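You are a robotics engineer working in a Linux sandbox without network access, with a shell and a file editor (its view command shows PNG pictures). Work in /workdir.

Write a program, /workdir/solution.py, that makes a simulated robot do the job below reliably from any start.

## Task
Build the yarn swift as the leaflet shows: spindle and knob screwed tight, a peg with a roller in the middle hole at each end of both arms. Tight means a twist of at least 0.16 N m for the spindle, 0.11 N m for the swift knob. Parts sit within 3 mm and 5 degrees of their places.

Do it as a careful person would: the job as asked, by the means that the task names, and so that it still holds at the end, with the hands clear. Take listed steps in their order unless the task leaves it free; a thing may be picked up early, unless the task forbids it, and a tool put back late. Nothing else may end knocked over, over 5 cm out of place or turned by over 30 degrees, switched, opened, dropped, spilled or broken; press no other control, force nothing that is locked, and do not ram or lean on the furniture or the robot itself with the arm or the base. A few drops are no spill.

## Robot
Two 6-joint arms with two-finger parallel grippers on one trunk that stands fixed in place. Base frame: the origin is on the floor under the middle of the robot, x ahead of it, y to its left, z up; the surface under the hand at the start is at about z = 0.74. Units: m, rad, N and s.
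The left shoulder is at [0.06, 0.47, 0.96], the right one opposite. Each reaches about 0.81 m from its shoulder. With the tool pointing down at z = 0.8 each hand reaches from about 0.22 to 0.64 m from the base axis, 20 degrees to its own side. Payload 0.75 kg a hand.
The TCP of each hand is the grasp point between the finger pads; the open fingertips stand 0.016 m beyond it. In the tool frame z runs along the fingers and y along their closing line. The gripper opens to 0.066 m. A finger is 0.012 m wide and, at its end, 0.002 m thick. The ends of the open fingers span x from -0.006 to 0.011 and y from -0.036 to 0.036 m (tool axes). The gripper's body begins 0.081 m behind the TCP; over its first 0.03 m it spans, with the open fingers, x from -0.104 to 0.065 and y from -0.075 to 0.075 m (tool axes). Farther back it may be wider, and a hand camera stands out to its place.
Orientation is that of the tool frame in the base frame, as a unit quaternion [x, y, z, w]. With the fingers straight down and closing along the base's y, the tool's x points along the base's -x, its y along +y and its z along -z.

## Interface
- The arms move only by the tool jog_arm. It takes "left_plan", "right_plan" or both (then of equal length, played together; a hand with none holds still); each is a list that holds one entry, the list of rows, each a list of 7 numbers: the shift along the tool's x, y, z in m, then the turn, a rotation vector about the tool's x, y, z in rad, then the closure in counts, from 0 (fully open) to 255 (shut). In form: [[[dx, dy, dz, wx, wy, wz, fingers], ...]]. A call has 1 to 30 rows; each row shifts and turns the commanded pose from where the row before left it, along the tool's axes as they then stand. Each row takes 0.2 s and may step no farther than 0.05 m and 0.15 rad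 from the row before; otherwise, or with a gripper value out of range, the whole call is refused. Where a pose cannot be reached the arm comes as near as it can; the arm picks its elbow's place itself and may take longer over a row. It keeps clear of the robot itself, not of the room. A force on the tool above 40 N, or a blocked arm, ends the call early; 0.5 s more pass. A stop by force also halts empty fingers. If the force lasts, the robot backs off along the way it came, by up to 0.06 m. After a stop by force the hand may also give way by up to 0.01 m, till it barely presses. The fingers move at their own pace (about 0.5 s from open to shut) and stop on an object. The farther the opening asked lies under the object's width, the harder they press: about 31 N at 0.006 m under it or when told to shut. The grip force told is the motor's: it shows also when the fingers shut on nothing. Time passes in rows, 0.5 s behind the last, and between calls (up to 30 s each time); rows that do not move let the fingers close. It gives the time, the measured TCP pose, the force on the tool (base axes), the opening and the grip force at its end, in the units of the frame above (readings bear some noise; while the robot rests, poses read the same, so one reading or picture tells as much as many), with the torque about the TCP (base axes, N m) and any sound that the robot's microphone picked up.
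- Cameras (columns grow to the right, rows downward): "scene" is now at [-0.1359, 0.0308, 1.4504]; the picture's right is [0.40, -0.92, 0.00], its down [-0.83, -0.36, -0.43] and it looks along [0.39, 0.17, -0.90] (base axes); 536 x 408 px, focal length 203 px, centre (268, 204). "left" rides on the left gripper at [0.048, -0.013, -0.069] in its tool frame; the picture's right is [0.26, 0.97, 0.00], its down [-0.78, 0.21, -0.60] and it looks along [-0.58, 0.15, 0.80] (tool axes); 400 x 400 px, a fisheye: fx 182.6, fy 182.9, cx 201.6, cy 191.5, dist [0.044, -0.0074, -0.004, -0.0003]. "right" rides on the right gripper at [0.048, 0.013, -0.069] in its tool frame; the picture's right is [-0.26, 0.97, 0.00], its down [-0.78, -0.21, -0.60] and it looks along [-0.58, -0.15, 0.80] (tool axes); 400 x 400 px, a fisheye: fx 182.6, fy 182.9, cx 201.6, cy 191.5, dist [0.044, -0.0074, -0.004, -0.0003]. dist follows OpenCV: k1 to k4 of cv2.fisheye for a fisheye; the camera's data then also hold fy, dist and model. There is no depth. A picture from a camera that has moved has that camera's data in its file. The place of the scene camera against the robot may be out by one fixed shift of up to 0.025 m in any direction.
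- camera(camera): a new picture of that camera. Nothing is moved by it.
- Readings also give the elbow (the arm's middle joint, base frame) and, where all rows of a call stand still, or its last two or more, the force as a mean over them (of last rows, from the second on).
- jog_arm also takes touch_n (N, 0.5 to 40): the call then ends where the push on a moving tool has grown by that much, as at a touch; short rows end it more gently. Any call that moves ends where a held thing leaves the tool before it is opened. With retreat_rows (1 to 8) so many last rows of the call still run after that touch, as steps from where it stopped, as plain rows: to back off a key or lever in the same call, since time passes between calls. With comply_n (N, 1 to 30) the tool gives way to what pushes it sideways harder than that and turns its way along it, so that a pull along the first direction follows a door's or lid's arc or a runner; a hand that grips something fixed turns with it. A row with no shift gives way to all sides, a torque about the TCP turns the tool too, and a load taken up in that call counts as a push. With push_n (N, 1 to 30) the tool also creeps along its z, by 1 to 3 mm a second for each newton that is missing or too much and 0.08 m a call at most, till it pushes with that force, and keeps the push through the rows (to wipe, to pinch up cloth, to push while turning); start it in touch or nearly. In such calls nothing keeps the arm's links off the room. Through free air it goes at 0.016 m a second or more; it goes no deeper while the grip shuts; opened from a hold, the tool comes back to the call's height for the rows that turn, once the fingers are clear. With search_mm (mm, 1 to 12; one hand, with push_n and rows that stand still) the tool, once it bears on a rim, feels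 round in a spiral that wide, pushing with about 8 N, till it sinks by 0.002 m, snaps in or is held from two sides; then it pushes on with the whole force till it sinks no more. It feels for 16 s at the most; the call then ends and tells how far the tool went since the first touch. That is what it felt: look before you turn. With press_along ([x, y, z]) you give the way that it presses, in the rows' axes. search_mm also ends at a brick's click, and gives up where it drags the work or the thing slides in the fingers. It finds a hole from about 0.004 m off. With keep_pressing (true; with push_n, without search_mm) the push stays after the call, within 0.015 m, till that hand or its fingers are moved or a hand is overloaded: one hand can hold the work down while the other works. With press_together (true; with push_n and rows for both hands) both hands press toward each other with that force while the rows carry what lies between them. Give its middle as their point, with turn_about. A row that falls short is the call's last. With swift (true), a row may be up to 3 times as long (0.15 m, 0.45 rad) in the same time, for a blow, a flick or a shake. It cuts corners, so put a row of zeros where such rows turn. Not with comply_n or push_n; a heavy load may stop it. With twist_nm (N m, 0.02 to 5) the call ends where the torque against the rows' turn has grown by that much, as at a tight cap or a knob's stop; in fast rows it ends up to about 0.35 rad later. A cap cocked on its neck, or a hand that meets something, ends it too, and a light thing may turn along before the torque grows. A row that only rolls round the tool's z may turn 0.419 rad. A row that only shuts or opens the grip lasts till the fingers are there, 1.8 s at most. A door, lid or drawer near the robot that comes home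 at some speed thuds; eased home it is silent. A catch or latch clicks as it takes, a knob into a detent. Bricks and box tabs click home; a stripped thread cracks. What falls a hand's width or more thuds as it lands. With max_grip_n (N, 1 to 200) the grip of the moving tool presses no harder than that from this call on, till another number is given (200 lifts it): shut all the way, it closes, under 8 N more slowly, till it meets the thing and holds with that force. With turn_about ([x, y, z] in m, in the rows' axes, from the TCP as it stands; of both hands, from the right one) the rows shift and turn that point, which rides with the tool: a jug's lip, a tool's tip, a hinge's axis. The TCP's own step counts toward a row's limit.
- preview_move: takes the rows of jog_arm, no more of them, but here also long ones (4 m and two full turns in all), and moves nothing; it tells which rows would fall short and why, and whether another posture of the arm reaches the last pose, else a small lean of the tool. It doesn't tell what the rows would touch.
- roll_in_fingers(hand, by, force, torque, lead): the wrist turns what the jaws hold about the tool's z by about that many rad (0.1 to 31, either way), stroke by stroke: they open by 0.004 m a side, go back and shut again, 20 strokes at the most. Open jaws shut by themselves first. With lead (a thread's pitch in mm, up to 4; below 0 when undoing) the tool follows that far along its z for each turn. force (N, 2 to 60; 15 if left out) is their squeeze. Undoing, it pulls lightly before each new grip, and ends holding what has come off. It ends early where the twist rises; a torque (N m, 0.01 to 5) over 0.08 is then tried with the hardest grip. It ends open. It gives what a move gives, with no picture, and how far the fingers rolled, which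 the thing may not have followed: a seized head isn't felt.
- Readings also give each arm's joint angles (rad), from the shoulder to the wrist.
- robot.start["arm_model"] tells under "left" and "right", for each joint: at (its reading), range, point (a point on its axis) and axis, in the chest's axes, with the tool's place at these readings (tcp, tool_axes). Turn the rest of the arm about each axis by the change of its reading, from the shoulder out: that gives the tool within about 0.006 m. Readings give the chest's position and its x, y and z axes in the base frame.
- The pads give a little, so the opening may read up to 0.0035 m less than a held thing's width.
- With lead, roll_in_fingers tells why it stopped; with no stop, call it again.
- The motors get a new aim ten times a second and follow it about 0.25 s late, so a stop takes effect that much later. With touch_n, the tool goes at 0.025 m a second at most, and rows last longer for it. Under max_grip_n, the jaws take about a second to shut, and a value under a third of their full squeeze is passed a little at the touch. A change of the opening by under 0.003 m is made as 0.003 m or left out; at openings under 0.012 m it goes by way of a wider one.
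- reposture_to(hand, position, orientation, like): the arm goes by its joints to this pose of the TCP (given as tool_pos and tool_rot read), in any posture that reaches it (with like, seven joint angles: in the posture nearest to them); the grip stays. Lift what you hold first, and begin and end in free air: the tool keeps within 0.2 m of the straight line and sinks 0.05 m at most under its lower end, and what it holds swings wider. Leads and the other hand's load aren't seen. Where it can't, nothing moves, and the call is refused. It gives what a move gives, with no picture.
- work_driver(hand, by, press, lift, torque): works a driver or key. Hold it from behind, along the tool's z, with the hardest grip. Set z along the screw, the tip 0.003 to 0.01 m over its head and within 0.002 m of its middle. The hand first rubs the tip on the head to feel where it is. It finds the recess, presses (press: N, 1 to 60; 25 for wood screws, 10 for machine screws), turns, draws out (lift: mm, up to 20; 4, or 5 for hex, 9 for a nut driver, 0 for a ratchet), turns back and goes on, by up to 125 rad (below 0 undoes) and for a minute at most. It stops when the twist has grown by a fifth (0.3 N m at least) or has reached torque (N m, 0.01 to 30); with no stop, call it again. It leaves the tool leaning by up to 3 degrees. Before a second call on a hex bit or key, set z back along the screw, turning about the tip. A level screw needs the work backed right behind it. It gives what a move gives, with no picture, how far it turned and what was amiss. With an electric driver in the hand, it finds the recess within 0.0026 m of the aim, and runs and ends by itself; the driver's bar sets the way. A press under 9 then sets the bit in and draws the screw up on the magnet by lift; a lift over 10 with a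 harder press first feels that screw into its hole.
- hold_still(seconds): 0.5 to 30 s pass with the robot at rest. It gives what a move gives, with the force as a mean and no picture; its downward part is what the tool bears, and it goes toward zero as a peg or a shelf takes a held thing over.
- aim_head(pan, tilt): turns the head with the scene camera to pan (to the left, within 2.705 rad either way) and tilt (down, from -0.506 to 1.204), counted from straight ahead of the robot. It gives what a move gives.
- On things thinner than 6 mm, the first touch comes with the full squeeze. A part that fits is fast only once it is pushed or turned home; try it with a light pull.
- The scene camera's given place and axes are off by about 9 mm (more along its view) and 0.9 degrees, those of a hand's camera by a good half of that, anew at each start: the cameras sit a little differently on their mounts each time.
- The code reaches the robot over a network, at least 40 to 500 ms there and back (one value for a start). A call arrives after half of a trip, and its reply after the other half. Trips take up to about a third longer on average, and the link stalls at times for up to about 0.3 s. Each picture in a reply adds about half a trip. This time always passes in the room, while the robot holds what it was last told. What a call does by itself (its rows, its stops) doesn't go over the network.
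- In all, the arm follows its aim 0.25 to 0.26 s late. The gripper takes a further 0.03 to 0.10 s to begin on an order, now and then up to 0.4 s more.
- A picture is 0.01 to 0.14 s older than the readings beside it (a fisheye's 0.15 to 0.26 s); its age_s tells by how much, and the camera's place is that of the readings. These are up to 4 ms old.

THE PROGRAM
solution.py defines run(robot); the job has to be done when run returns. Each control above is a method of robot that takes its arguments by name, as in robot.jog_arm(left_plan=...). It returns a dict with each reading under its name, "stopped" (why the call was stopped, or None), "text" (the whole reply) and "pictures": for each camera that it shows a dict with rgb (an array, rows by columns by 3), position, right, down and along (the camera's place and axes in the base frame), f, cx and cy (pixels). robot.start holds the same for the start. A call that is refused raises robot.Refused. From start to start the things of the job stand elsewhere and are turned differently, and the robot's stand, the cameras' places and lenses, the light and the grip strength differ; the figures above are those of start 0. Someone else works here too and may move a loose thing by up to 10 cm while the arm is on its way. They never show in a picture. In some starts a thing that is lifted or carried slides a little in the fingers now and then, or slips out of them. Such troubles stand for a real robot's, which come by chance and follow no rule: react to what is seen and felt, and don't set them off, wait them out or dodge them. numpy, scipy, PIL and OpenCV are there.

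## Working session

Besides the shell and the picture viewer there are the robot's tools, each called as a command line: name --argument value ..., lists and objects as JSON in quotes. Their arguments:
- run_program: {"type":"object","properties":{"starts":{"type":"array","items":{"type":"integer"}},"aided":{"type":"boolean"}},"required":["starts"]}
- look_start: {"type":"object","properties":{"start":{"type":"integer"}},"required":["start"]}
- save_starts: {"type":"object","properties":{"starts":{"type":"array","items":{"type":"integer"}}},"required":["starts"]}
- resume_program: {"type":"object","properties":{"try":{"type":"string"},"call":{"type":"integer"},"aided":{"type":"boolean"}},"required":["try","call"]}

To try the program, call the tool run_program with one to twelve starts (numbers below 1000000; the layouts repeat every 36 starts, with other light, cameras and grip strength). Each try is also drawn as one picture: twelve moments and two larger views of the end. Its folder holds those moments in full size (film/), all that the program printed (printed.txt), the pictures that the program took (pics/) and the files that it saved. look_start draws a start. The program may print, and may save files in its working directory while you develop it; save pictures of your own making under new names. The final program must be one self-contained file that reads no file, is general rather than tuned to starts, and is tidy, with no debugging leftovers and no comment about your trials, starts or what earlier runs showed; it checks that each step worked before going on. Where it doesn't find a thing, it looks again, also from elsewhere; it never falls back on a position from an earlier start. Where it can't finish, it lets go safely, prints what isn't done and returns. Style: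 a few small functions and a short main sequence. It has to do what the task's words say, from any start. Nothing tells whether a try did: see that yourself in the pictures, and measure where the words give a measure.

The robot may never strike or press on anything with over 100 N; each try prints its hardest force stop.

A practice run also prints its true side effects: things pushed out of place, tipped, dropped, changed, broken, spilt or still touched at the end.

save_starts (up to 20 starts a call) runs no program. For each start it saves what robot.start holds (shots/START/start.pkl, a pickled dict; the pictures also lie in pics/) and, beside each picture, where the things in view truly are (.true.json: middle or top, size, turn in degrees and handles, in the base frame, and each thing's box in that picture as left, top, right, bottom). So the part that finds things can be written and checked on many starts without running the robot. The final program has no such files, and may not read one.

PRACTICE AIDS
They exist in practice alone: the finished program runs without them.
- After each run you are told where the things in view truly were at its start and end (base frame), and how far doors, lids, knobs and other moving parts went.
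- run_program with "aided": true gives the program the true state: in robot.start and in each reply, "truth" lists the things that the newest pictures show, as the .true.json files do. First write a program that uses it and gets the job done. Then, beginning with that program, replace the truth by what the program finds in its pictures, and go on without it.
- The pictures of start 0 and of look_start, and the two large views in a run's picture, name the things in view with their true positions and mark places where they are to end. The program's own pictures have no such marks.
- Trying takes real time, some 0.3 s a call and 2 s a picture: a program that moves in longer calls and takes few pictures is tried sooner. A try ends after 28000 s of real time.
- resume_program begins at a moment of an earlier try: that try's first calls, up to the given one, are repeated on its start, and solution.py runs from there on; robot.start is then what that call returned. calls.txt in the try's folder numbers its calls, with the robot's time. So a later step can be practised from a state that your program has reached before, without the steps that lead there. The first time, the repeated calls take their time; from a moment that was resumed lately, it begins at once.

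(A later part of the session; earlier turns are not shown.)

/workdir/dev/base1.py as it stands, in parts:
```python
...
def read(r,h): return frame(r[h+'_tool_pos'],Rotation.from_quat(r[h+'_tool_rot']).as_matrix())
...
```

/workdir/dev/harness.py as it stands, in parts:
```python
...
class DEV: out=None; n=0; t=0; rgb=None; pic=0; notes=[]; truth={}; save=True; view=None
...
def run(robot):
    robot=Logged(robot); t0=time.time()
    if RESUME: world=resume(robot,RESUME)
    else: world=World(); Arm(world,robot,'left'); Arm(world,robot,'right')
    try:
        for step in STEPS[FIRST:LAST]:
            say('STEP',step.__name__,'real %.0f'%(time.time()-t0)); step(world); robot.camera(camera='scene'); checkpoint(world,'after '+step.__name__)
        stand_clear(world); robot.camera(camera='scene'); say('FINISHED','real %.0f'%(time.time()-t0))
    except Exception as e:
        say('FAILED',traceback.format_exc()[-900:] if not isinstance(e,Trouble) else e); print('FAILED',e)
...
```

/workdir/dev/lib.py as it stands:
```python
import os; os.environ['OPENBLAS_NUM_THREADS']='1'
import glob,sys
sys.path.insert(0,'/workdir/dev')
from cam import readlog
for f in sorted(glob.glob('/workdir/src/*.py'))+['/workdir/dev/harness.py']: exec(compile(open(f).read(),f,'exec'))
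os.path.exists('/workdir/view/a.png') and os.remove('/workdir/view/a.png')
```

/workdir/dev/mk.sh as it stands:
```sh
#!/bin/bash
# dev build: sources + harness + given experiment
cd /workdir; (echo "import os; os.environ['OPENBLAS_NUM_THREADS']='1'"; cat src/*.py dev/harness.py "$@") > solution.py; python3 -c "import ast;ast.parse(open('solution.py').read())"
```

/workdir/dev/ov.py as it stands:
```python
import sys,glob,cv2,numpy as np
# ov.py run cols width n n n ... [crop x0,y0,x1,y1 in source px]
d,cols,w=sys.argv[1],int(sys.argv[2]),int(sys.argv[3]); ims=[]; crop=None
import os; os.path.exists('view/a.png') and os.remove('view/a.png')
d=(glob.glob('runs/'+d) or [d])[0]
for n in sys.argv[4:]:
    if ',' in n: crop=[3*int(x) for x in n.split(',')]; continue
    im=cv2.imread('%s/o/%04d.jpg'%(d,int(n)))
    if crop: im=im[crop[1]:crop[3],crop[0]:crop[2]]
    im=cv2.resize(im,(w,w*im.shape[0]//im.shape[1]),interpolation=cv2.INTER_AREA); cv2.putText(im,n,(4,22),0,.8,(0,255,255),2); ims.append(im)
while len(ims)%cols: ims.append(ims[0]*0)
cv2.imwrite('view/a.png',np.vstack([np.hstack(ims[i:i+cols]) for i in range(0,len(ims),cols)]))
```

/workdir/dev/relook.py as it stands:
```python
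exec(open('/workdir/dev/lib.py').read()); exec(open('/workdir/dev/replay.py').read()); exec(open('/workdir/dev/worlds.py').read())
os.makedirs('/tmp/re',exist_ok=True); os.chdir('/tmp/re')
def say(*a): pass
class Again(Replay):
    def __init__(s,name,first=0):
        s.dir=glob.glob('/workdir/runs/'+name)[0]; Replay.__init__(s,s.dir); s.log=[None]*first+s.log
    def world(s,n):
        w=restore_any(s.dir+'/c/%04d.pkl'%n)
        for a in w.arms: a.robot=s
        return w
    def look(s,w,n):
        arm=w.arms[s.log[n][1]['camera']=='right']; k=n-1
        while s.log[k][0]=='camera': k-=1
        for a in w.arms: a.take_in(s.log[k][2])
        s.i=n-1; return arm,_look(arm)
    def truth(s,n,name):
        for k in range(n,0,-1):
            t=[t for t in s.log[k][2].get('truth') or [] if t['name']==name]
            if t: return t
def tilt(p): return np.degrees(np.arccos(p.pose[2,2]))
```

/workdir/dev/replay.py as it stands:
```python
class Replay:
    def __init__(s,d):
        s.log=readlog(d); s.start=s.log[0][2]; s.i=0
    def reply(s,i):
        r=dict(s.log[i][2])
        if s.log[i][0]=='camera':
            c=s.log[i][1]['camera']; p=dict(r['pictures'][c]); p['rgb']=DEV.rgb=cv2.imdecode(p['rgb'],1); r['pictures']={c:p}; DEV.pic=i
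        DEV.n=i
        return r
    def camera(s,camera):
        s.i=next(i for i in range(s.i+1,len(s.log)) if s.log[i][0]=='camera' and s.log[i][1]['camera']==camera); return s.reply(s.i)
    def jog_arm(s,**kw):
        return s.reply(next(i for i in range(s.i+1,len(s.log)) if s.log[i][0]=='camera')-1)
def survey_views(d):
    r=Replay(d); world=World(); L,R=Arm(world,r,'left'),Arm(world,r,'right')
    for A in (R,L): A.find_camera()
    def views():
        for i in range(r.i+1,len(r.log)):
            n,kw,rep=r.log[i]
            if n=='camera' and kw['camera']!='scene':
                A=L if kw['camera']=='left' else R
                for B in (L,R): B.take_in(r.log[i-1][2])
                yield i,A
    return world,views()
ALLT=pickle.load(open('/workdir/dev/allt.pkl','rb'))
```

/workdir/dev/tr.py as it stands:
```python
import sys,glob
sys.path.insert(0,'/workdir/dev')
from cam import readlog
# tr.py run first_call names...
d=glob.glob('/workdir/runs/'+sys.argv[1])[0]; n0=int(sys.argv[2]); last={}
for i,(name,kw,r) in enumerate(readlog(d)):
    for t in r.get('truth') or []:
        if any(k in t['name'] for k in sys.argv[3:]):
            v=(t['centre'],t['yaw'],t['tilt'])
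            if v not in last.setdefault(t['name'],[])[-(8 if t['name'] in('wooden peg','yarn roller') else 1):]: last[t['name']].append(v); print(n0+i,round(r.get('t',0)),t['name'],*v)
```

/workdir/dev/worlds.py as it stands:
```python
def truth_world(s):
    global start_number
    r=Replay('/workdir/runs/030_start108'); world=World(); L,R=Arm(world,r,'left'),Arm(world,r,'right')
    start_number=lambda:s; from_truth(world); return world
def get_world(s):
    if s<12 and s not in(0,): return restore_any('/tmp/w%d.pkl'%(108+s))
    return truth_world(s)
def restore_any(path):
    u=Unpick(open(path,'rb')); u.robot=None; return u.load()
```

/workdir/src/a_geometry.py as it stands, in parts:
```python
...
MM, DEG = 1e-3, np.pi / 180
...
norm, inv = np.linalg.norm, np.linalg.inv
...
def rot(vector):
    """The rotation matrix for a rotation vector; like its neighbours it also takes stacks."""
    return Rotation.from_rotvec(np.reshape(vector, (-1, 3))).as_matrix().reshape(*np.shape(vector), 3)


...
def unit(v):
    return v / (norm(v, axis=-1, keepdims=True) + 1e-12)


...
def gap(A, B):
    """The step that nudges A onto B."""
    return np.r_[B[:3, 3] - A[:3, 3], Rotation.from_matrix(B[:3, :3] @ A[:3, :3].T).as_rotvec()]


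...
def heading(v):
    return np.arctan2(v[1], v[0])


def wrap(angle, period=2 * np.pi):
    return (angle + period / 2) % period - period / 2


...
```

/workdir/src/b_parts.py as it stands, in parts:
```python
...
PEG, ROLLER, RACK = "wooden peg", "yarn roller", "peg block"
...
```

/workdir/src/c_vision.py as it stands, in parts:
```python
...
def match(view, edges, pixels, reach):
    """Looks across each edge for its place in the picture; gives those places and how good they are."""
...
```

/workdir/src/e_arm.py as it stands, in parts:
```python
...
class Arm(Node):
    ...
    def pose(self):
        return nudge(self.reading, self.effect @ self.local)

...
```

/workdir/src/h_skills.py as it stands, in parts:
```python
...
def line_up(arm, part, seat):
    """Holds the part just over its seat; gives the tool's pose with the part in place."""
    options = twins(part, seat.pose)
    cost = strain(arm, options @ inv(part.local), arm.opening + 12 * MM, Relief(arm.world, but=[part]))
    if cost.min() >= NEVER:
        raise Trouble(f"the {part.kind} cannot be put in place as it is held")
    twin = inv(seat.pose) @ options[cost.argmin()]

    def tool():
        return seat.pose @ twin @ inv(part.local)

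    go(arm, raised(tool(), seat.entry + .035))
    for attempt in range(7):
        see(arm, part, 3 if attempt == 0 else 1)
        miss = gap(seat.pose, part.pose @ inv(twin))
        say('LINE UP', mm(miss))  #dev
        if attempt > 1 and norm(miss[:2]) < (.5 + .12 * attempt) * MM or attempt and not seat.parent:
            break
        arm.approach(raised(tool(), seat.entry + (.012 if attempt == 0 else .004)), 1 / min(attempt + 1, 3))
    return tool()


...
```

```bash
cd /workdir && (python3 /tmp/u.py 1 2 3 4 5 > /tmp/o1 2>&1 & python3 /tmp/u.py 7 8 9 10 11 > /tmp/o2 2>&1; wait); cat /tmp/o1 /tmp/o2 | cut -c1-400
```

```text
1 8s site 0.6 [ 420.   98. -155.] ASIDE rol:r0.5 spi:l5.5>l3.2 sle:r1.7 thr:l2.1 ASIDE was:r0.0 kno:r1.7
2 8s site 0.3 [ 400.  108. -155.] ASIDE spi:l3.5>r1.1 spi:r4.9 thr:r1.6 ASIDE was:NEVER kno:r1.8
3 7s site 1.3 [ 400.  234. -118.] spi:l9.9>l7.8 sle:r1.4>l0.0 thr:r1.5>l0.0 ASIDE was:r0.4
4 8s site 2.0 [ 400.  263. -125.] ASIDE thr:l0.0 spi:l5.6>l3.3 ASIDE was:r0.1 ASIDE kno:r0.2 rol:l2.5
5 9s site 0.5 [ 400.  156. -110.] ASIDE rol:l0.0 spi:l6.3>l3.2 thr:r1.6>l0.1 ASIDE was:r0.7 ASIDE kno:r0.0 peg:l2.2 peg:r1.7
7 6s site 0.3 [ 400.  146. -118.] spi:l3.3 ASIDE rol:l1.4 was:l2.5 kno:r2.4>l0.2
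8 7s site 2.4 [ 400.  292. -132.] ASIDE rol:l0.0 spi:l5.3>l3.6 thr:r1.5>l0.1 was:l1.5 peg:l1.7
9 7s site 0.5 [ 400.  156. -103.] spi:r3.7 sle:r1.5>l0.0 thr:r1.4>l0.0 ASIDE was:r2.7 kno:r1.4>l0.0 rol:r1.9
10 6s site 1.1 [ 420.  195. -155.] spi:l6.7 thr:r1.6>l0.1 ASIDE was:r0.0 ASIDE kno:r0.2
11 6s site 0.0 [ 420.  127. -110.] spi:l6.2 sle:l1.6 thr:r1.6>l0.2 ASIDE was:l0.9 kno:r3.0
```

```bash
cd /workdir && dev/mk.sh
```

```text
(no output)
```

run_program --starts '[7,0,1,9]' --aided true

```text
start 7: the program ran to its end; ended at 3341 s after 1597 calls; force stops 0; side effects: none; picture: runs/032_start7/film.png
truly, at the start (base frame, m): swift base middle [0.579, 0.231, 0.75], turned -177.0 degrees; cross foot middle [0.561, 0.431, 0.75], turned -166.0 degrees; riser sleeve middle [0.294, -0.087, 0.75], turned 81.0 degrees; thrust washer middle [0.396, -0.009, 0.744], turned 87.0 degrees; pale arm middle [0.601, 0.584, 0.75], turned -5.0 degrees; red arm middle [0.543, 0.684, 0.75], turned -5.0 degrees; top washer middle [0.462, 0.03, 0.744], turned -128.0 degrees; wooden peg middle [0.549, -0.075, 0.786], turned -109.0 degrees; yarn roller middle [0.536, 0.133, 0.765], turned -127.0 degrees; wooden peg middle [0.533, -0.117, 0.786], turned -109.0 degrees; yarn roller middle [0.571, 0.05, 0.765], turned -63.0 degrees; wooden peg middle [0.518, -0.16, 0.786], turned -109.0 degrees; yarn roller middle [0.433, -0.096, 0.765], turned -88.0 degrees; wooden peg middle [0.503, -0.202, 0.786], turned -109.0 degrees; yarn roller middle [0.355, -0.106, 0.765], turned -64.0 degrees; spindle middle [0.564, -0.033, 0.796], turned -109.0 degrees
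truly, at the end (base frame, m): swift base middle [0.399, 0.143, 0.75], turned -121.0 degrees; cross foot middle [0.399, 0.143, 0.75], turned 150.0 degrees; pale arm middle [0.4, 0.143, 0.814], turned 61.0 degrees; red arm middle [0.4, 0.143, 0.814], turned -30.0 degrees; top washer middle [0.4, 0.143, 0.828], turned -73.0 degrees; wooden peg middle [0.473, 0.275, 0.851], turned 109.0 degrees; yarn roller middle [0.536, 0.133, 0.765], turned -127.0 degrees; wooden peg middle [0.531, 0.068, 0.852], turned -19.0 degrees; yarn roller middle [0.271, 0.219, 0.848], turned -126.0 degrees; wooden peg middle [0.18, 0.009, 0.051], turned 164.0 degrees; yarn roller middle [0.441, -0.079, 0.755], turned -147.0 degrees; wooden peg middle [0.271, 0.22, 0.85], turned 162.0 degrees; yarn roller middle [0.355, -0.106, 0.765], turned -64.0 degrees; spindle middle [0.399, 0.143, 0.794], turned -46.0 degrees; swift knob middle [0.399, 0.143, 0.844], turned 123.0 degrees; peg block middle [0.53, -0.121, 0.751], turned -111.0 degrees
FAILED the yarn roller is not where it was thought to be

start 0: the program ran to its end; ended at 1885 s after 1213 calls; force stops 1, the hardest at 41 N; side effects: none; picture: runs/032_start0/film.png
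truly, at the start (base frame, m): swift base middle [0.488, 0.389, 0.75], turned 161.0 degrees; cross foot middle [0.429, 0.539, 0.75], turned -8.0 degrees; riser sleeve middle [0.276, 0.362, 0.75], turned -16.0 degrees; thrust washer middle [0.237, 0.238, 0.744], turned -136.0 degrees; pale arm middle [0.458, 0.647, 0.75], turned -5.0 degrees; red arm middle [0.42, 0.776, 0.75], turned 171.0 degrees; top washer middle [0.506, 0.222, 0.744], turned 160.0 degrees; wooden peg middle [0.562, -0.017, 0.786], turned -105.0 degrees; yarn roller middle [0.253, 0.155, 0.765], turned -132.0 degrees; wooden peg middle [0.55, -0.06, 0.786], turned -105.0 degrees; yarn roller middle [0.266, 0.085, 0.765], turned -78.0 degrees; wooden peg middle [0.538, -0.103, 0.786], turned -105.0 degrees; yarn roller middle [0.268, -0.064, 0.765], turned -75.0 degrees; wooden peg middle [0.526, -0.147, 0.786], turned -105.0 degrees; yarn roller middle [0.306, -0.125, 0.765], turned 14.0 degrees; spindle middle [0.455, 0.045, 0.751], turned -1.0 degrees
truly, at the end (base frame, m): swift base middle [0.395, 0.166, 0.75], turned 61.0 degrees; cross foot middle [0.396, 0.166, 0.75], turned -29.0 degrees; pale arm middle [0.396, 0.166, 0.814], turned 144.0 degrees; red arm middle [0.396, 0.166, 0.814], turned 53.0 degrees; wooden peg middle [0.274, 0.255, 0.851], turned 177.0 degrees; yarn roller middle [0.253, 0.155, 0.765], turned -132.0 degrees; wooden peg middle [0.485, 0.287, 0.851], turned 60.0 degrees; yarn roller middle [0.266, 0.085, 0.765], turned -78.0 degrees; wooden peg middle [0.545, 0.045, 0.829], turned 56.0 degrees; yarn roller middle [0.268, -0.064, 0.765], turned -75.0 degrees; wooden peg middle [0.306, 0.043, 0.851], turned -120.0 degrees; yarn roller middle [0.457, -0.273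, 0.755], turned -138.0 degrees; swift knob middle [0.395, 0.166, 0.844], turned -168.0 degrees; peg block middle [0.547, -0.068, 0.751], turned -105.0 degrees
FAILED the yarn roller is not where it was thought to be

start 1: the program ran to its end; ended at 3744 s after 2127 calls; force stops 2, the hardest at 47 N; side effects: none; picture: runs/032_start1/film.png
truly, at the start (base frame, m): swift base middle [0.378, 0.127, 0.75], turned -2.0 degrees; cross foot middle [0.529, 0.287, 0.75], turned 62.0 degrees; riser sleeve middle [0.421, -0.24, 0.75], turned -114.0 degrees; thrust washer middle [0.545, 0.031, 0.744], turned -179.0 degrees; pale arm middle [0.518, 0.518, 0.75], turned 2.0 degrees; red arm middle [0.455, 0.593, 0.75], turned -3.0 degrees; top washer middle [0.323, -0.176, 0.744], turned 158.0 degrees; wooden peg middle [0.565, -0.145, 0.786], turned -85.0 degrees; yarn roller middle [0.401, 0.004, 0.765], turned -3.0 degrees; wooden peg middle [0.569, -0.19, 0.786], turned -85.0 degrees; yarn roller middle [0.474, -0.016, 0.765], turned 18.0 degrees; wooden peg middle [0.573, -0.235, 0.786], turned -85.0 degrees; yarn roller middle [0.281, -0.121, 0.765], turned -85.0 degrees; wooden peg middle [0.577, -0.28, 0.786], turned -85.0 degrees; yarn roller middle [0.492, -0.111, 0.765], turned -73.0 degrees; spindle middle [0.556, 0.039, 0.753], turned 168.0 degrees
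truly, at the end (base frame, m): swift base middle [0.373, 0.131, 0.75], turned 68.0 degrees; cross foot middle [0.373, 0.131, 0.75], turned -22.0 degrees; pale arm middle [0.373, 0.132, 0.814], turned -25.0 degrees; red arm middle [0.373, 0.132, 0.814], turned 64.0 degrees; top washer middle [0.373, 0.132, 0.828], turned -128.0 degrees; wooden peg middle [0.511, 0.068, 0.851], turned 84.0 degrees; yarn roller middle [0.401, 0.004, 0.765], turned -3.0 degrees; wooden peg middle [0.236, -0.08, 0.745], turned -26.0 degrees; yarn roller middle [0.474, -0.016, 0.765], turned 18.0 degrees; wooden peg middle [0.571, -0.238, 0.786], turned -84.0 degrees; yarn roller middle [0.281, -0.121, 0.765], turned -85.0 degrees; wooden peg middle [0.576, -0.282, 0.786], turned -84.0 degrees; yarn roller middle [0.492, -0.111, 0.765], turned -73.0 degrees; swift knob middle [0.373, 0.131, 0.844], turned -137.0 degrees; yarn swift leaflet middle [0.765, 0.207, 0.873], turned -87.0 degrees; peg block middle [0.566, -0.193, 0.751], turned -84.0 degrees
FAILED no hand can get the wooden peg to its place

start 9: the program ran to its end; ended at 2367 s after 1396 calls; force stops 2, the hardest at 42 N; side effects: none; picture: runs/032_start9/film.png
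truly, at the start (base frame, m): swift base middle [0.369, 0.156, 0.75], turned 104.0 degrees; cross foot middle [0.498, 0.216, 0.75], turned 84.0 degrees; riser sleeve middle [0.275, -0.249, 0.75], turned -178.0 degrees; thrust washer middle [0.338, -0.2, 0.744], turned -49.0 degrees; pale arm middle [0.566, 0.436, 0.75], turned -1.0 degrees; red arm middle [0.509, 0.606, 0.75], turned -174.0 degrees; top washer middle [0.675, -0.198, 0.744], turned -23.0 degrees; wooden peg middle [0.531, -0.113, 0.786], turned -90.0 degrees; yarn roller middle [0.381, -0.035, 0.765], turned -157.0 degrees; wooden peg middle [0.531, -0.158, 0.786], turned -90.0 degrees; yarn roller middle [0.515, -0.008, 0.765], turned -84.0 degrees; wooden peg middle [0.531, -0.203, 0.786], turned -90.0 degrees; yarn roller middle [0.422, -0.203, 0.765], turned -109.0 degrees; wooden peg middle [0.531, -0.248, 0.786], turned -90.0 degrees; yarn roller middle [0.456, -0.297, 0.765], turned -65.0 degrees; spindle middle [0.532, -0.068, 0.796], turned -90.0 degrees
truly, at the end (base frame, m): swift base middle [0.386, 0.161, 0.75], turned 72.0 degrees; cross foot middle [0.386, 0.161, 0.75], turned 161.0 degrees; pale arm middle [0.386, 0.162, 0.814], turned 141.0 degrees; red arm middle [0.386, 0.162, 0.814], turned 52.0 degrees; wooden peg middle [0.31, -0.064, 0.745], turned 128.0 degrees; yarn roller middle [0.39, -0.039, 0.765], turned -172.0 degrees; wooden peg middle [0.478, 0.279, 0.851], turned 85.0 degrees; yarn roller middle [0.515, -0.008, 0.765], turned -84.0 degrees; wooden peg middle [0.52, 0.101, 0.745], turned -51.0 degrees; yarn roller middle [0.422, -0.203, 0.765], turned -109.0 degrees; wooden peg middle [0.529, -0.249, 0.786], turned -88.0 degrees; yarn roller middle [0.456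, -0.297, 0.765], turned -65.0 degrees; swift knob middle [0.386, 0.161, 0.844], turned 152.0 degrees; yarn swift leaflet middle [0.694, 0.0, 0.873], turned -76.0 degrees; peg block middle [0.528, -0.159, 0.751], turned -89.0 degrees
FAILED no hand can get the wooden peg to its place
```

```bash
cd /workdir && cat > dev/sm.py <<'EOF'
import sys,glob,re
# sm.py RUN [starts]: one compact paragraph per start
run=int(sys.argv[1])
for d in sorted(glob.glob('/workdir/runs/%03d_start*'%run),key=lambda d:int(d.split('start')[-1].split('_')[0])):
    s=d.split('start')[-1]
    if sys.argv[2:] and s not in sys.argv[2:]: continue
    out=[]
    def add(n,x):
        if out and out[-1][1]==x: out[-1][2]+=1
        else: out.append([n,x,1])
    def sh(t):
        for a,b in (('wooden ',''),('yarn ',''),('swift ',''),('riser ',''),('thrust washer','thrust'),('top ',''),('cross ',''),('the ',''),(' is not where it was thought to be',' lost'),(' cannot be put in place as it is held',' badhold'),('no hand can get ','NOROUTE '),(' to its place','')): t=t.replace(a,b)
        return t
    for l in open(d+'/log.txt'):
        m=re.match(r'\[(\d+) (\d+)\] (\S+) ?(.*)',l)
        if not m: continue
        n,t,k,r=m.groups()
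        if k=='STEP': add(n,'|'+r.split()[0].split('_')[-1].upper())
        elif k=='TROUBLE': add(n,'!'+sh(r)[:40])
        elif k=='MISSING': add(n,'miss '+sh(r).replace("'",''))
        elif k=='NOT': add(n,'ns '+sh(r[5:]).split()[0])
        elif k=='sink' and r[0] in '23': add(n,'stir'+r[0])
        elif k=='STROKE':
            b=float(r.split('best')[1].split()[0]); add(n,'s' if b<.1 else 'T%.2f'%b)
        elif k=='PRESSED': add(n,'P'+r.replace('[',' ').split()[2])
        elif k in('FAILED','FINISHED'): add(n,k+' '+sh(r)[:60]+' t=%s'%t)
    print('==',s,' '.join(('%s:'%n if x[0] not in 'sT' or x[:2]=='st' else '')+x+('*%d'%c if c>1 else '') for n,x,c in out)[:int(__import__('os').environ.get('W',1500))])
EOF
python3 dev/sm.py 32; grep STEP runs/032_start7/log.txt
```

```text
== 0 0:|SURVEY 45:|CROSS 115:stir2 116:stir3 122:|SPINDLE s*4 T0.23 T0.21 299:|ARMS 449:|KNOB s*7 T0.27 T0.30 705:|PEGS 762:P-0.8 821:!stopped in row 3 (right hand): force on  841:P-0.5 898:ns peg*3 900:!peg lost 901:miss [peg] 910:ns peg*3 928:P-31.2 951:ns peg*3 953:!peg lost 995:P-0.5 996:|ROLLERS 1042:stir2*2 1048:stir3 1048:!roller does not go in 1052:ns roller*3 1054:!roller lost 1057:ns roller*3 1059:!roller lost 1062:ns roller*3 1064:!roller lost 1068:ns roller*3 1070:!roller lost 1085:ns roller*3 1087:!roller lost 1088:miss [roller]*7 1106:ns roller*3 1108:!roller lost 1109:miss [roller]*7 1127:ns roller*3 1129:!roller lost 1130:miss [roller]*7 1148:ns roller*3 1150:!roller lost 1151:miss [roller]*7 1169:ns roller*3 1171:!roller lost 1172:miss [roller]*7 1190:ns roller*3 1192:!roller lost 1193:miss [roller]*7 1211:ns roller*3 1213:!roller lost 1213:FAILED roller lost t=1884
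== 1 0:|SURVEY 45:|CROSS 52:ns base*3 54:!base lost 55:miss [base]*2 110:stir2 111:stir3 117:|SPINDLE s*2 T0.11 T0.17 s*2 T0.25*2 527:|ARMS 726:stir2 727:stir3 727:!red arm does not go in 745:stir2 746:stir3 746:!red arm does not go in 803:|KNOB s*7 T0.21 T0.29 1127:|PEGS 1184:!stopped in row 3 (right hand): force on  1205:ns peg*3 1207:!peg lost 1208:miss [peg]*7 1230:ns peg*3 1232:!peg lost 1233:miss [peg] 1243:ns peg*3 1245:!peg lost 1246:miss [peg] 1252:ns peg*3 1254:!peg lost 1255:miss [peg] 1268:!fingers have missed peg 1273:ns peg*4 1279:!peg lost 1280:miss [peg] 1286:ns peg 1294:!fingers have missed peg 1299:ns peg*3 1301:!peg lost 1302:miss [peg] 1309:ns peg*2 1315:!stopped in row 8 (right hand): force on  1319:ns peg*3 1321:!peg lost 1322:miss [peg] 1328:ns peg*3 1330:!peg lost 1331:miss [peg] 1337:ns peg*6 1351:!peg lost 1353:!stopped in row 5 (right hand): held thin*2 1357:miss [peg] 1365:ns peg*5 1384:!peg lost 1385:miss [peg]*2 1407:ns peg*2 1411:P-0.6 1421:ns pale 1453:ns peg*3 1455:!peg lost 1485:ns peg*3 1487:!peg lost 1488:miss [peg]*33 1567:ns peg*4 1581:!peg lost 1582:miss [peg]*18 1626:ns peg*3 1628:!peg lost 1628:miss [peg]*18 1672:ns peg*3 1674:!peg lost 1674:miss [peg]*35 1754:ns peg*3 1756:!peg lost 1756:miss [peg]*5 1772:ns peg*3 1774:!peg lost 1775:miss [peg]*25 1835:ns peg*3 1837:!peg lost 1838:miss [peg]*5 1854:ns peg*3 1856:!peg lost 1856:miss [peg]*5 1872:ns peg*3 1874:!peg lost 1875:miss [peg]*5 1891:ns peg*3 1893:!peg lost 1894:miss [peg]*3 1906:ns
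== 7 0:|SURVEY 45:|CROSS 99:|SPINDLE s*4 T0.25 T0.28 273:|ARMS 450:|KNOB s*7 T0.19 T0.28 670:|PEGS 683:ns peg*3 685:!peg lost 727:P-0.9 750:ns peg*3 752:!peg lost 794:P-1.2 818:ns peg*3 820:!peg lost 858:ns peg*2 862:P-21. 885:ns peg*3 887:!peg lost 928:P-0.7 929:|ROLLERS 967:stir2 968:stir3 968:!roller does not go in 982:stir2 983:stir3 983:!roller does not go in 1052:ns roller*3 1054:!roller lost 1055:miss [roller]*27 1120:ns roller*3 1122:!roller lost 1123:miss [roller]*48 1229:!roller is not to be found 1229:miss [roller]*48 1333:!roller is not to be found 1333:miss [roller]*25 1391:ns roller*3 1393:!roller lost 1394:miss [roller]*17 1437:ns roller*3 1439:!roller lost 1440:miss [roller]*2 1449:ns roller*3 1451:!roller lost 1452:miss [roller]*8 1474:ns roller*5 1481:!roller lost 1482:miss [roller]*7 1502:ns roller*3 1504:!roller lost 1505:miss [roller]*19 1551:ns roller*5 1558:!roller lost 1559:miss [roller] 1565:ns roller*4 1571:!roller lost 1572:miss [roller]*8 1595:ns roller*3 1597:!roller lost 1597:FAILED roller lost t=3338
== 9 0:|SURVEY 45:|CROSS 95:stir2 96:stir3 96:!foot does not go in 112:stir2 113:stir3 113:!foot does not go in 127:stir2 128:stir3 128:!foot does not go in 171:stir2 172:stir3 172:!foot does not go in 185:stir2 186:stir3 186:!foot does not go in 201:stir2 207:|SPINDLE s*5 T0.26 T0.22 444:|ARMS 700:|KNOB s*7 T0.26 T0.25 960:|PEGS 982:ns peg*3 984:!peg lost 1022:ns peg*2 1026:P-18.6 1050:ns peg*3 1052:!peg lost 1087:!stopped in row 3 (right hand): force on *2 1137:P-1. 1161:ns peg*3 1163:!peg lost 1194:ns peg*3 1196:!peg lost 1197:miss [peg, roller] 1213:ns peg*3 1215:!peg lost 1219:ns peg*5 1252:!fingers have missed peg 1257:ns peg*2 1266:!fingers have missed peg 1274:ns peg*3 1276:!peg lost 1277:miss [peg] 1283:ns peg*3 1285:!peg lost 1286:miss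 [peg]*2 1294:ns peg 1302:!fingers have missed peg*7 1367:ns peg*5 1374:!peg lost 1375:miss [peg] 1381:ns peg*3 1383:!peg lost 1384:miss [peg] 1390:ns peg*3 1392:!peg lost 1393:miss [peg] 1396:!NOROUTE peg*36 1396:FAILED NOROUTE peg t=2367
[0 0] STEP survey real 0
[45 112] STEP lay_cross real 94
[99 211] STEP fit_spindle real 168
[273 522] STEP stack_arms real 450
[450 836] STEP fit_knob real 752
[670 1246] STEP fit_pegs real 1438
[929 1712] STEP fit_rollers real 2180
```

```bash
cd /workdir && cat > dev/l <<'EOF'
#!/bin/bash
# l run start from to [grep -v pattern]
d=/workdir/runs/$(printf %03d $1)_start$2; awk -v a=$3 -v b=$4 '{n=substr($1,2)+0} n>=a&&n<=b' $d*/log.txt | grep -v "wobble\|reposture_to\|hold_still\|${5:-SEEN\|approach\|SPOT\|VOTES}" | sed 's/  */ /g; s/\[ /[/g' | cut -c1-${W:-200}
EOF
chmod +x dev/l; sed -i 's/\$d\*\/log.txt/$d\/log.txt/' dev/l; dev/l 32 9 78 128; dev/l 32 0 106 122;  dev/l 32 1 715 728; python3 dev/tr.py 032_start9 0 foot base | awk '$1>84&&$1<115'; python3 dev/ov.py 032_start9 2 700 $(ls runs/032_start9/o | sed 's/.jpg//' | awk '$1>87&&$1<110' | tail -n 4 | sed 's/^0*//')
```

```text
[78 163] at grasp [-0.5 1.2 -0.4]
[79 164] GRIP cross foot 27.2
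[83 171] LINE UP [-1. 4.1 51.1 0.4 0.5 -0.4]
[85 174] LINE UP [-0.5 1.6 31.1 -0. 0.1 -0.2]
[87 176] LINE UP [-0.2 -0.9 23.5 0.1 -0.1 0. ]
[89 180] LINE UP [0.2 0.2 24.1 0. 0.1 0.1]
[90 181] sink 0 17.764 [0.9 -0.2 17.8 -0.1 -0.1 0.2] [1.2 0. 2.2]
[91 183] sink 0 13.305 [1.2 -0.3 13.3 -0.2 -0.3 0.1] [-0.2 0.3 5.3]
[92 184] sink 0 6.038 [1. 0.7 6.1 0.1 -0.2 -0.1] [-1.9 1.8 2.3]
[93 186] sink 0 4.637 [1. 0.5 4.7 0.1 -0.2 -0.1] [-2. 2.8 8.3]
[94 191] sink 1 4.343 [1.2 0.1 4.3 0.1 0.2 0.1] [1. 0.1 5.9]
[95 197] sink 2 4.093 [1. -0.1 4.1 0.3 0. 0. ] [1.3 -0.5 8.2]
[96 203] sink 3 3.693 [1. 0.1 3.7 0.3 0. 0.2] [-0.6 0.9 4.5]
[96 203] TROUBLE the cross foot does not go in
[100 208] LINE UP [0.4 -0.9 56.6 0.9 3.9 -0.1]
[102 210] LINE UP [0.3 -0.7 32.5 -0.4 -0. 0.1]
[104 214] LINE UP [0.6 -0.6 24.2 -0.2 -0.1 -0. ]
[106 216] LINE UP [0.3 -0.6 25.1 -0.3 0. -0.1]
[107 219] sink 0 17.18 [0.7 0.2 17.2 -0. 0. -0.2] [-0.6 -0.6 1.9]
[108 220] sink 0 8.653 [0.6 0.6 8.7 -0. -0.1 0.1] [0.4 0. 0.3]
[109 222] sink 0 4.856 [0.7 0.7 4.9 0.1 -0.1 0.1] [-3.2 2.4 8.7]
[110 223] sink 0 4.884 [0.8 0.6 4.9 0.2 -0. 0.1] [-3.7 5. 8.7]
[111 229] sink 1 4.657 [1. 0.3 4.6 0.2 0.3 0.1] [-0.6 -0.5 6.8]
[112 234] sink 2 4.435 [1.1 0. 4.4 0.4 0.2 0.1] [0.8 -1.4 10.4]
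[113 240] sink 3 4.037 [0.7 0.4 4. 0.4 0.2 0.2] [-1.5 1.2 5.4]
[113 240] TROUBLE the cross foot does not go in
[117 245] LINE UP [0.2 -0.6 55.9 0.9 3.8 0. ]
[119 248] LINE UP [0. -0.7 32.7 -0.2 0.5 0. ]
[121 251] LINE UP [-0.3 -0.6 24.7 0. 0. 0. ]
[122 253] sink 0 16.611 [0.3 -0.4 16.6 -0.1 0. 0. ] [0.4 -0.7 0.5]
[123 254] sink 0 9.634 [0. -0.2 9.6 -0.1 0.1 0. ] [-0.5 -0.5 4. ]
[124 256] sink 0 5.918 [0.4 -0. 5.9 0. 0. -0.1] [-2. 2. 7.5]
[125 257] sink 0 5.913 [0.6 -0.1 5.9 -0.1 0. -0.1] [-2.7 2.3 9.2]
[126 263] sink 1 5.639 [0.6 -0.1 5.6 0. 0.1 0.4] [-3.3 0.8 5.1]
[127 268] sink 2 5.412 [0.8 -0.2 5.4 -0.1 0. 0.3] [-1.7 1.7 4.6]
[128 274] sink 3 4.961 [0.7 0.3 4.9 0. 0.2 0.4] [-0.3 -0.8 6.7]
[128 274] TROUBLE the cross foot does not go in
[106 183] LINE UP [-6.2 -2.4 52.5 1. 0.4 -0.1]
[108 185] LINE UP [-0.6 0.6 29.9 0.1 -0.3 -0.1]
[110 188] LINE UP [-0.6 -0.1 24. -0.2 0.2 0.2]
[111 190] sink 0 12.963 [-1.5 1.9 12.9 0.5 0.4 -0.2] [-2.6 2.5 0.4]
[112 191] sink 0 9.002 [0.8 1.1 9. 0.2 -0.1 -0.4] [-2.8 2.9 8. ]
[113 192] sink 0 7.529 [2. 0.4 7.6 0. -0.4 -0.2] [-2.2 2.3 10.1]
[114 198] sink 1 6.972 [2.4 -0. 7. 0.4 0.1 -0.3] [1.6 -0.3 4.5]
[115 203] sink 2 6.272 [2.6 0.1 6.3 0.3 0.1 -0. ] [1.8 -1.8 10.7]
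[116 208] sink 3 -1.073 [-1.2 0.9 -1.1 0.7 0.6 -0.3] [1.6 -1.1 0.3]
[121 213] PLACED cross foot [-0.6 0.4 1. 0.6 0.1 -0.1]
[121 213] CHECKPOINT done cross foot
[122 213] CHECKPOINT after lay_cross
[122 213] STEP fit_spindle real 180
[122 213] route spindle 5.12 stop 0 right pitch -55.0
[715 1050] LINE UP [1.5 0.5 46.1 -0.4 0.4 -0. ]
[717 1052] LINE UP [0.2 -0.3 46.5 -0.2 -0. -0. ]
[718 1054] sink 0 36.77 [0.7 0.2 36.8 -0.1 0.1 -0. ] [1.7 -0.5 0.3]
[719 1056] sink 0 27.973 [0.8 -0.1 28. -0.1 0.1 -0.1] [-0.5 -1.3 0.8]
[720 1057] sink 0 20.884 [0.9 -0.2 20.9 0.1 0.1 -0. ] [0. 0.2 3.5]
[721 1059] sink 0 17.949 [1. -0.2 18. -0.2 -0.1 0.2] [0.6 -0.2 8.4]
[722 1064] sink 1 10.589 [-1.7 -0.1 10.5 0.6 0.7 -0.2] [1.9 -1.8 -0.1]
[723 1066] sink 0 6.997 [-0.1 -0.7 7. 0.2 0.2 -0.2] [0.3 -1. 10.1]
[724 1067] sink 0 6.887 [0.1 -0.9 6.9 0.1 0.1 -0.3] [-0.1 0.1 12.8]
[725 1072] sink 1 6.99 [-0.3 -0.8 7. 0.1 0.1 -0.2] [-0.2 0.1 7.1]
[726 1078] sink 2 6.922 [-0.5 -1. 6.9 0.2 0.3 -0.4] [0. -0.7 7. ]
[727 1083] sink 3 6.833 [-0.5 -1. 6.8 -0. 0.3 -0.3] [2.1 -2.2 10. ]
[727 1083] TROUBLE the red arm does not go in
85 0 cross foot [0.403, 0.155, 0.782] 167.0 0
86 176 cross foot [0.404, 0.152, 0.775] 168.0 1
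88 180 cross foot [0.404, 0.153, 0.776] 168.0 1
90 181 cross foot [0.405, 0.153, 0.77] 168.0 0
91 183 cross foot [0.406, 0.153, 0.768] 168.0 5
92 184 swift base [0.402, 0.155, 0.75] 77.0 0
92 184 cross foot [0.405, 0.154, 0.761] 168.0 5
93 186 cross foot [0.405, 0.154, 0.759] 168.0 4
94 191 cross foot [0.405, 0.153, 0.759] 167.0 4
95 197 swift base [0.402, 0.154, 0.75] 77.0 0
96 203 cross foot [0.405, 0.153, 0.759] 168.0 4
98 206 swift base [0.401, 0.156, 0.75] 77.0 0
98 206 cross foot [0.405, 0.154, 0.797] 168.0 4
99 208 cross foot [0.404, 0.154, 0.809] 167.0 4
101 210 cross foot [0.404, 0.154, 0.785] 168.0 0
102 0 cross foot [0.403, 0.155, 0.784] 168.0 1
103 214 cross foot [0.404, 0.155, 0.776] 167.0 1
104 0 cross foot [0.403, 0.155, 0.775] 167.0 1
105 216 cross foot [0.403, 0.155, 0.777] 167.0 1
106 0 cross foot [0.403, 0.155, 0.776] 167.0 1
107 219 cross foot [0.403, 0.156, 0.769] 167.0 1
108 220 cross foot [0.404, 0.156, 0.761] 168.0 2
109 222 cross foot [0.404, 0.156, 0.759] 168.0 4
111 229 cross foot [0.404, 0.155, 0.759] 168.0 4
113 240 cross foot [0.404, 0.156, 0.759] 168.0 4
114 242 cross foot [0.403, 0.156, 0.759] 168.0 4
```

View /workdir/view/a.png

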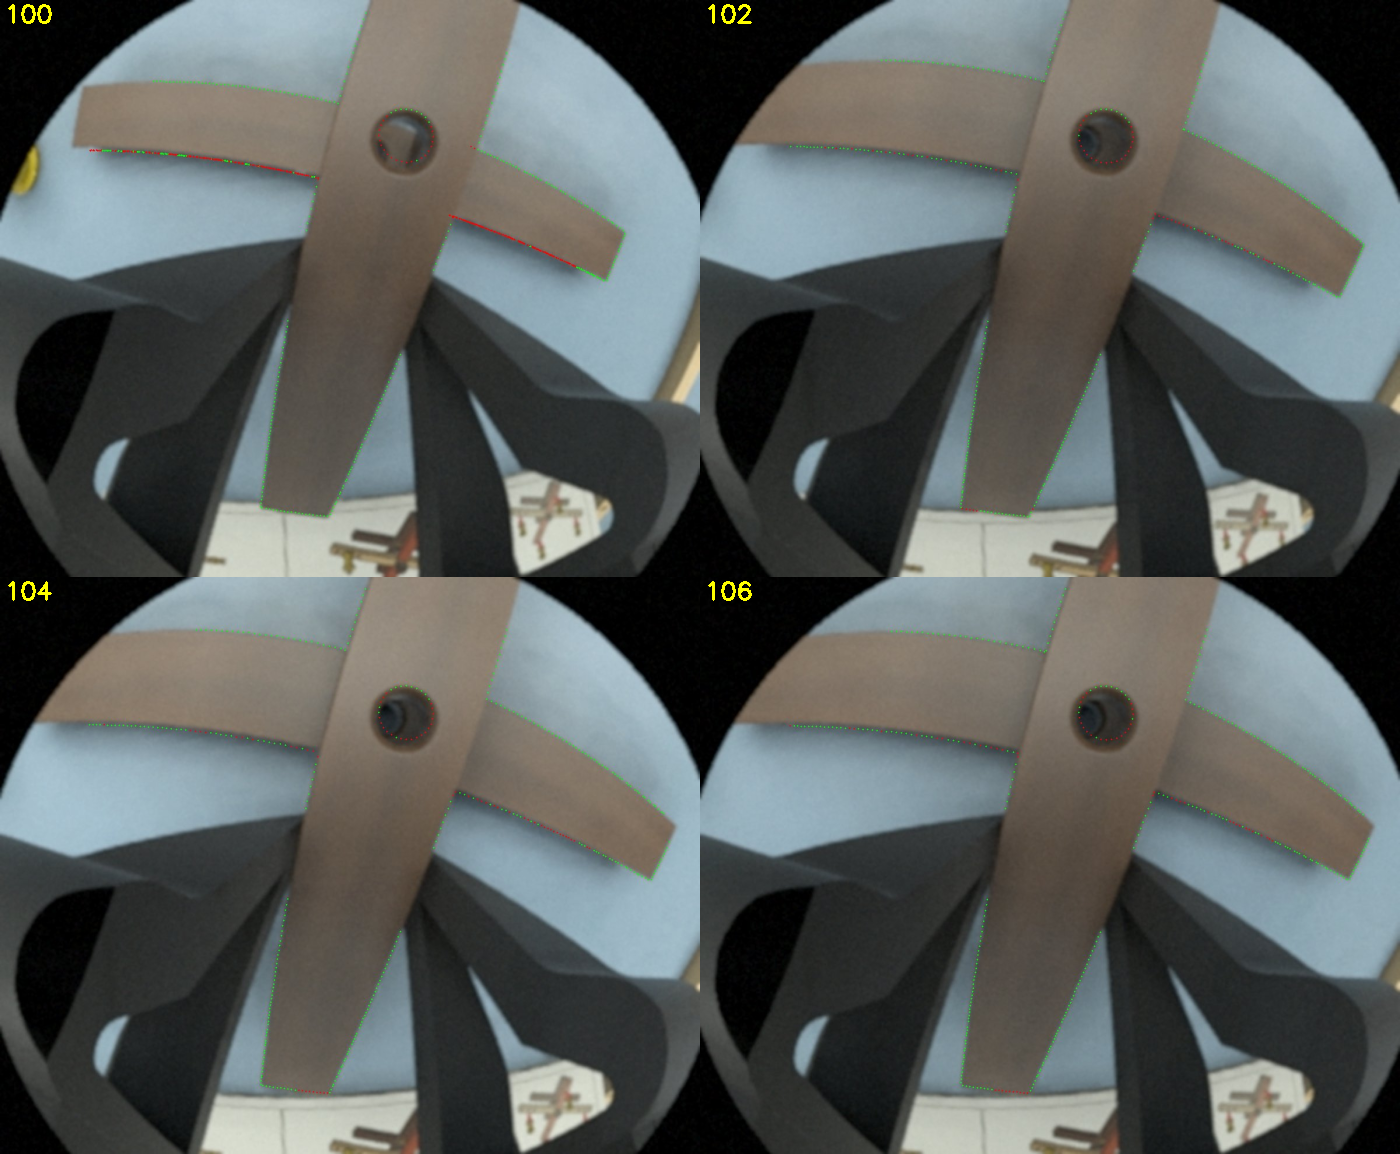

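```bash
cd /workdir && cat > dev/bias.py <<'EOF'
exec(open('/workdir/dev/relook.py').read()); DEV.save=False
import re
kinds=os.environ.get('K','')
for name in sys.argv[1:]:
    r=Again(name); L=open(r.dir+'/log.txt').read().split('\n')
    ns=[(int(l.split()[0][1:]),l.split()[2]) for l in L if re.match(r'\[\d+ \d+\] (LINE|sink)',l)]
    for (n,a),(m,b) in zip(ns,ns[1:]):
        if a!='LINE' or b!='sink': continue
        w=r.world(n-1); arm=w.arms[r.log[n][1]['camera']=='right']; p=arm.load
        if not p.seat.parent or norm(gap(p.seat.pose,p.pose)[:2])>.01 or kinds and not any(k in p.kind for k in kinds.split(',')): continue
        r.look(w,n); par=p.seat.parent
        now=lambda q:[t for t in r.log[n][2]['truth'] if t['name']==q.kind and norm(t['centre']-q.centre)<.03]
        if not now(p) or not now(par): continue
        tp,tq=now(p)[0],now(par)[0]
        d=p.centre-par.centre; td=np.subtract(tp['centre'],tq['centre'])
        if p.kind==PEG: td=rot(Z*wrap(heading(par.pose[:3,0])-tq['yaw']*DEG,np.pi))@td
        e=d-td; ex=unit(arm.pose[:3,0]*[1,1,0]); ey=unit(arm.pose[:3,1]*[1,1,0])
        print(name[4:],n,p.kind,arm.name[0],'pitch %.0f'%np.degrees(np.arcsin(arm.pose[2,0])),'err',np.array([e@ex,e@ey,e[2]])/MM,'tilt %.1f/%d  %.1f/%d'%(tilt(p),tp['tilt'],tilt(par),tq['tilt']),'found %.2f %.2f'%(p.found,par.found))
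EOF
(python3 dev/bias.py 032_start0 032_start1 031_start0 > /tmp/o1 2>&1 & python3 dev/bias.py 032_start7 032_start9 031_start7 > /tmp/o2 2>&1; wait); cat /tmp/o1 /tmp/o2 | sort -k3,4 -s
```

```text
start0 110 cross foot l pitch 0 err [ 1.4  1.5 -1. ] tilt 0.2/3  0.0/0 found 0.90 0.98
start1 105 cross foot l pitch 11 err [0.8 0.9 0.1] tilt 0.6/2  0.0/0 found 0.80 0.90
start0 99 cross foot l pitch 1 err [-1.1  0.2  0.1] tilt 0.5/2  0.0/0 found 0.90 0.98
start7 90 cross foot l pitch 0 err [-0.7  0.3 -0.3] tilt 0.1/1  0.0/0 found 0.92 0.99
start9 89 cross foot l pitch 10 err [ 2.   0.8 -1.9] tilt 0.1/1  0.0/0 found 0.87 0.66
start9 106 cross foot l pitch 6 err [ 1.7  0.  -0.9] tilt 0.3/1  0.0/0 found 0.81 0.72
start9 121 cross foot l pitch 3 err [ 1.4  0.1 -0.3] tilt 0.0/2  0.0/0 found 0.76 0.81
start9 165 cross foot l pitch 11 err [ 2.5 -1.1 -1.3] tilt 0.3/1  0.0/0 found 0.86 0.41
start9 180 cross foot l pitch 7 err [ 2.5 -0.5 -1.6] tilt 0.4/1  0.0/0 found 0.82 0.68
start9 196 cross foot l pitch 3 err [-1.7 -0.4  0.3] tilt 0.3/2  0.0/0 found 0.83 0.89
start7 141 cross foot l pitch 0 err [ 1.4 -1.4  0.1] tilt 0.0/1  0.0/0 found 0.93 1.00
start0 384 pale arm l pitch 1 err [ 0.4 -0.4  0.9] tilt 0.2/2  0.1/0 found 0.76 0.00
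start1 682 pale arm l pitch 1 err [-0.3 -0.2  0.4] tilt 0.3/0  0.1/0 found 0.73 0.00
start7 382 pale arm l pitch -7 err [ 0.  -0.2  0.4] tilt 0.4/0  0.0/0 found 0.82 0.67
start9 628 pale arm l pitch 2 err [ 1.2 -0.4  0.7] tilt 0.2/0  0.1/0 found 0.71 0.00
start7 470 pale arm l pitch -9 err [ 0.1 -0.1 -0.3] tilt 0.1/1  0.1/0 found 0.80 0.00
start0 412 red arm l pitch 10 err [ 1.5 -0.2  0.3] tilt 1.3/2  1.2/0 found 0.84 0.96
start1 717 red arm l pitch 10 err [ 0.6 -0.6  2.5] tilt 0.1/2  0.1/0 found 0.89 1.00
start1 735 red arm l pitch -1 err [-0.9 -0.5  1.1] tilt 0.3/3  0.2/0 found 0.83 0.99
start1 760 red arm l pitch -18 err [ 0.3 -1.   1.1] tilt 0.3/3  0.4/0 found 0.73 0.92
start7 413 red arm l pitch 9 err [ 1.3 -0.1  0.4] tilt 0.3/1  0.3/0 found 0.85 1.00
start9 659 red arm l pitch 10 err [ 2.  -0.1 -0.4] tilt 0.7/1  0.4/0 found 0.67 0.99
start7 497 red arm l pitch -10 err [ 0.  -0.4 -0.7] tilt 0.3/1  0.3/0 found 0.86 0.91
start0 317 riser sleeve l pitch 7 err [-0.9  1.  -1.2] tilt 0.2/3  0.1/0 found 0.46 0.87
start1 569 riser sleeve l pitch -3 err [-1.4  0.1 -0.8] tilt 0.7/3  0.0/0 found 0.64 0.90
start7 295 riser sleeve l pitch -17 err [-1.   0.  -0.8] tilt 0.4/2  0.0/0 found 0.89 0.93
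start9 490 riser sleeve l pitch -11 err [-0.7  0.3 -1. ] tilt 0.4/1  0.1/0 found 0.76 0.87
start7 408 riser sleeve l pitch -16 err [-1.2  0.7 -0.5] tilt 0.1/2  0.1/0 found 0.90 0.98
start1 158 spindle l pitch 44 err [1.1 0.3 1.9] tilt 0.1/1  0.0/0 found 0.64 0.54
start0 158 spindle l pitch 37 err [-1.7  0.6 -2.3] tilt 1.0/8  0.0/0 found 0.37 0.33
start0 173 spindle l pitch 35 err [-1.5 -0.1 -1.6] tilt 2.2/11  0.0/0 found 0.38 0.35
start0 186 spindle l pitch 33 err [-3.1  1.1 -1. ] tilt 0.1/13  0.0/0 found 0.34 0.32
start7 121 spindle l pitch -46 err [-0.6  0.3  2. ] tilt 0.3/0  0.0/0 found 0.78 0.64
start9 227 spindle l pitch -46 err [ 1.1 -0.1  1.2] tilt 0.3/1  0.0/0 found 0.75 0.75
start7 170 spindle l pitch -34 err [-1.9  0.3 -0.2] tilt 1.2/2  0.1/0 found 0.80 0.96
start0 145 spindle r pitch -55 err [-1.6  0.5  1.7] tilt 0.6/1  0.0/0 found 0.67 0.93
start7 469 swift knob r pitch 35 err [ 0.5 -0.8 -1.3] tilt 0.6/0  0.1/0 found 0.92 0.00
start9 720 swift knob l pitch 1 err [ 0.1  0.9 -0.6] tilt 0.1/1  0.1/0 found 0.77 0.74
start0 354 thrust washer l pitch 16 err [-1.2  0.2  1.3] tilt 0.2/1  0.1/0 found 0.93 0.94
start1 601 thrust washer l pitch -28 err [-0.7  0.4  0.9] tilt 0.2/1  0.0/0 found 0.92 0.89
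start7 329 thrust washer l pitch -15 err [0.5 0.7 0.1] tilt 0.1/1  0.0/0 found 0.90 0.99
start9 548 thrust washer l pitch 6 err [-0.   1.1 -1. ] tilt 0.3/6  0.1/0 found 0.58 0.93
start7 443 thrust washer l pitch -11 err [0.1 1.1 0.6] tilt 0.5/2  0.1/0 found 0.88 0.98
start0 440 top washer l pitch 12 err [ 0.1  1.2 -0.7] tilt 0.9/2  0.1/0 found 0.62 0.95
start1 794 top washer l pitch -2 err [-1.   0.5  0.6] tilt 0.2/2  0.1/0 found 0.36 0.81
start7 441 top washer l pitch -0 err [-0.3  1.  -1.4] tilt 0.1/1  0.1/0 found 0.49 0.91
start9 690 top washer l pitch 1 err [ 0.2  0.8 -1.1] tilt 1.0/1  0.1/0 found 0.47 0.76
start0 730 wooden peg r pitch -27 err [-2.4  0.5 -2. ] tilt 0.7/1  0.7/0 found 0.97 0.99
start0 796 wooden peg r pitch -20 err [-2.1 -0.9 -2.2] tilt 1.3/1  1.2/0 found 0.96 0.77
start0 877 wooden peg r pitch -20 err [-1.  -1.   0.8] tilt 0.9/1  0.5/0 found 0.92 0.99
start0 963 wooden peg r pitch -14 err [ 1.2  0.3 -0.3] tilt 0.6/2  0.6/0 found 0.76 0.79
start1 1159 wooden peg r pitch -21 err [-2.8 -0.5 -0.2] tilt 1.1/1  1.3/0 found 0.56 0.98
start1 1463 wooden peg r pitch -10 err [-0.   0.6  3.1] tilt 1.1/2  1.2/0 found 0.65 0.97
start7 695 wooden peg r pitch -19 err [-0.6  0.6 -1.9] tilt 0.8/1  0.7/0 found 0.58 0.97
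start7 762 wooden peg r pitch -11 err [-1.7 -2.2  0.1] tilt 0.4/2  0.3/0 found 0.63 0.99
start7 836 wooden peg r pitch -12 err [-1.4 -1.1 -0.1] tilt 1.0/2  1.1/0 found 0.77 0.99
start7 895 wooden peg r pitch -10 err [-0.3 -0.8  2.6] tilt 0.9/1  1.2/0 found 0.54 0.97
start9 998 wooden peg r pitch -12 err [-3.2 -1.  -2.4] tilt 1.0/3  0.8/0 found 0.95 0.98
start9 1062 wooden peg r pitch -10 err [0.4 1.7 0.2] tilt 2.1/2  1.8/0 found 0.94 0.94
start9 1171 wooden peg r pitch -10 err [-1.9 -0.2 -3.1] tilt 2.3/2  1.7/0 found 0.95 0.97
start9 1234 wooden peg l pitch 2 err [ 11.9  -1.7 -20.9] tilt 0.4/20  1.0/0 found 0.46 0.99
start0 1033 yarn roller r pitch -9 err [1.7 2.5 3. ] tilt 3.1/3  3.0/2 found 0.62 0.14
start7 961 yarn roller l pitch -1 err [0.5 0.4 1.2] tilt 3.5/3  3.4/4 found 0.77 0.87
start7 977 yarn roller l pitch -2 err [-0.1  1.4  0.2] tilt 3.3/3  3.4/3 found 0.73 0.84
start7 991 yarn roller l pitch -1 err [-0.1  0.6  0.4] tilt 3.3/3  3.3/3 found 0.77 0.72
```

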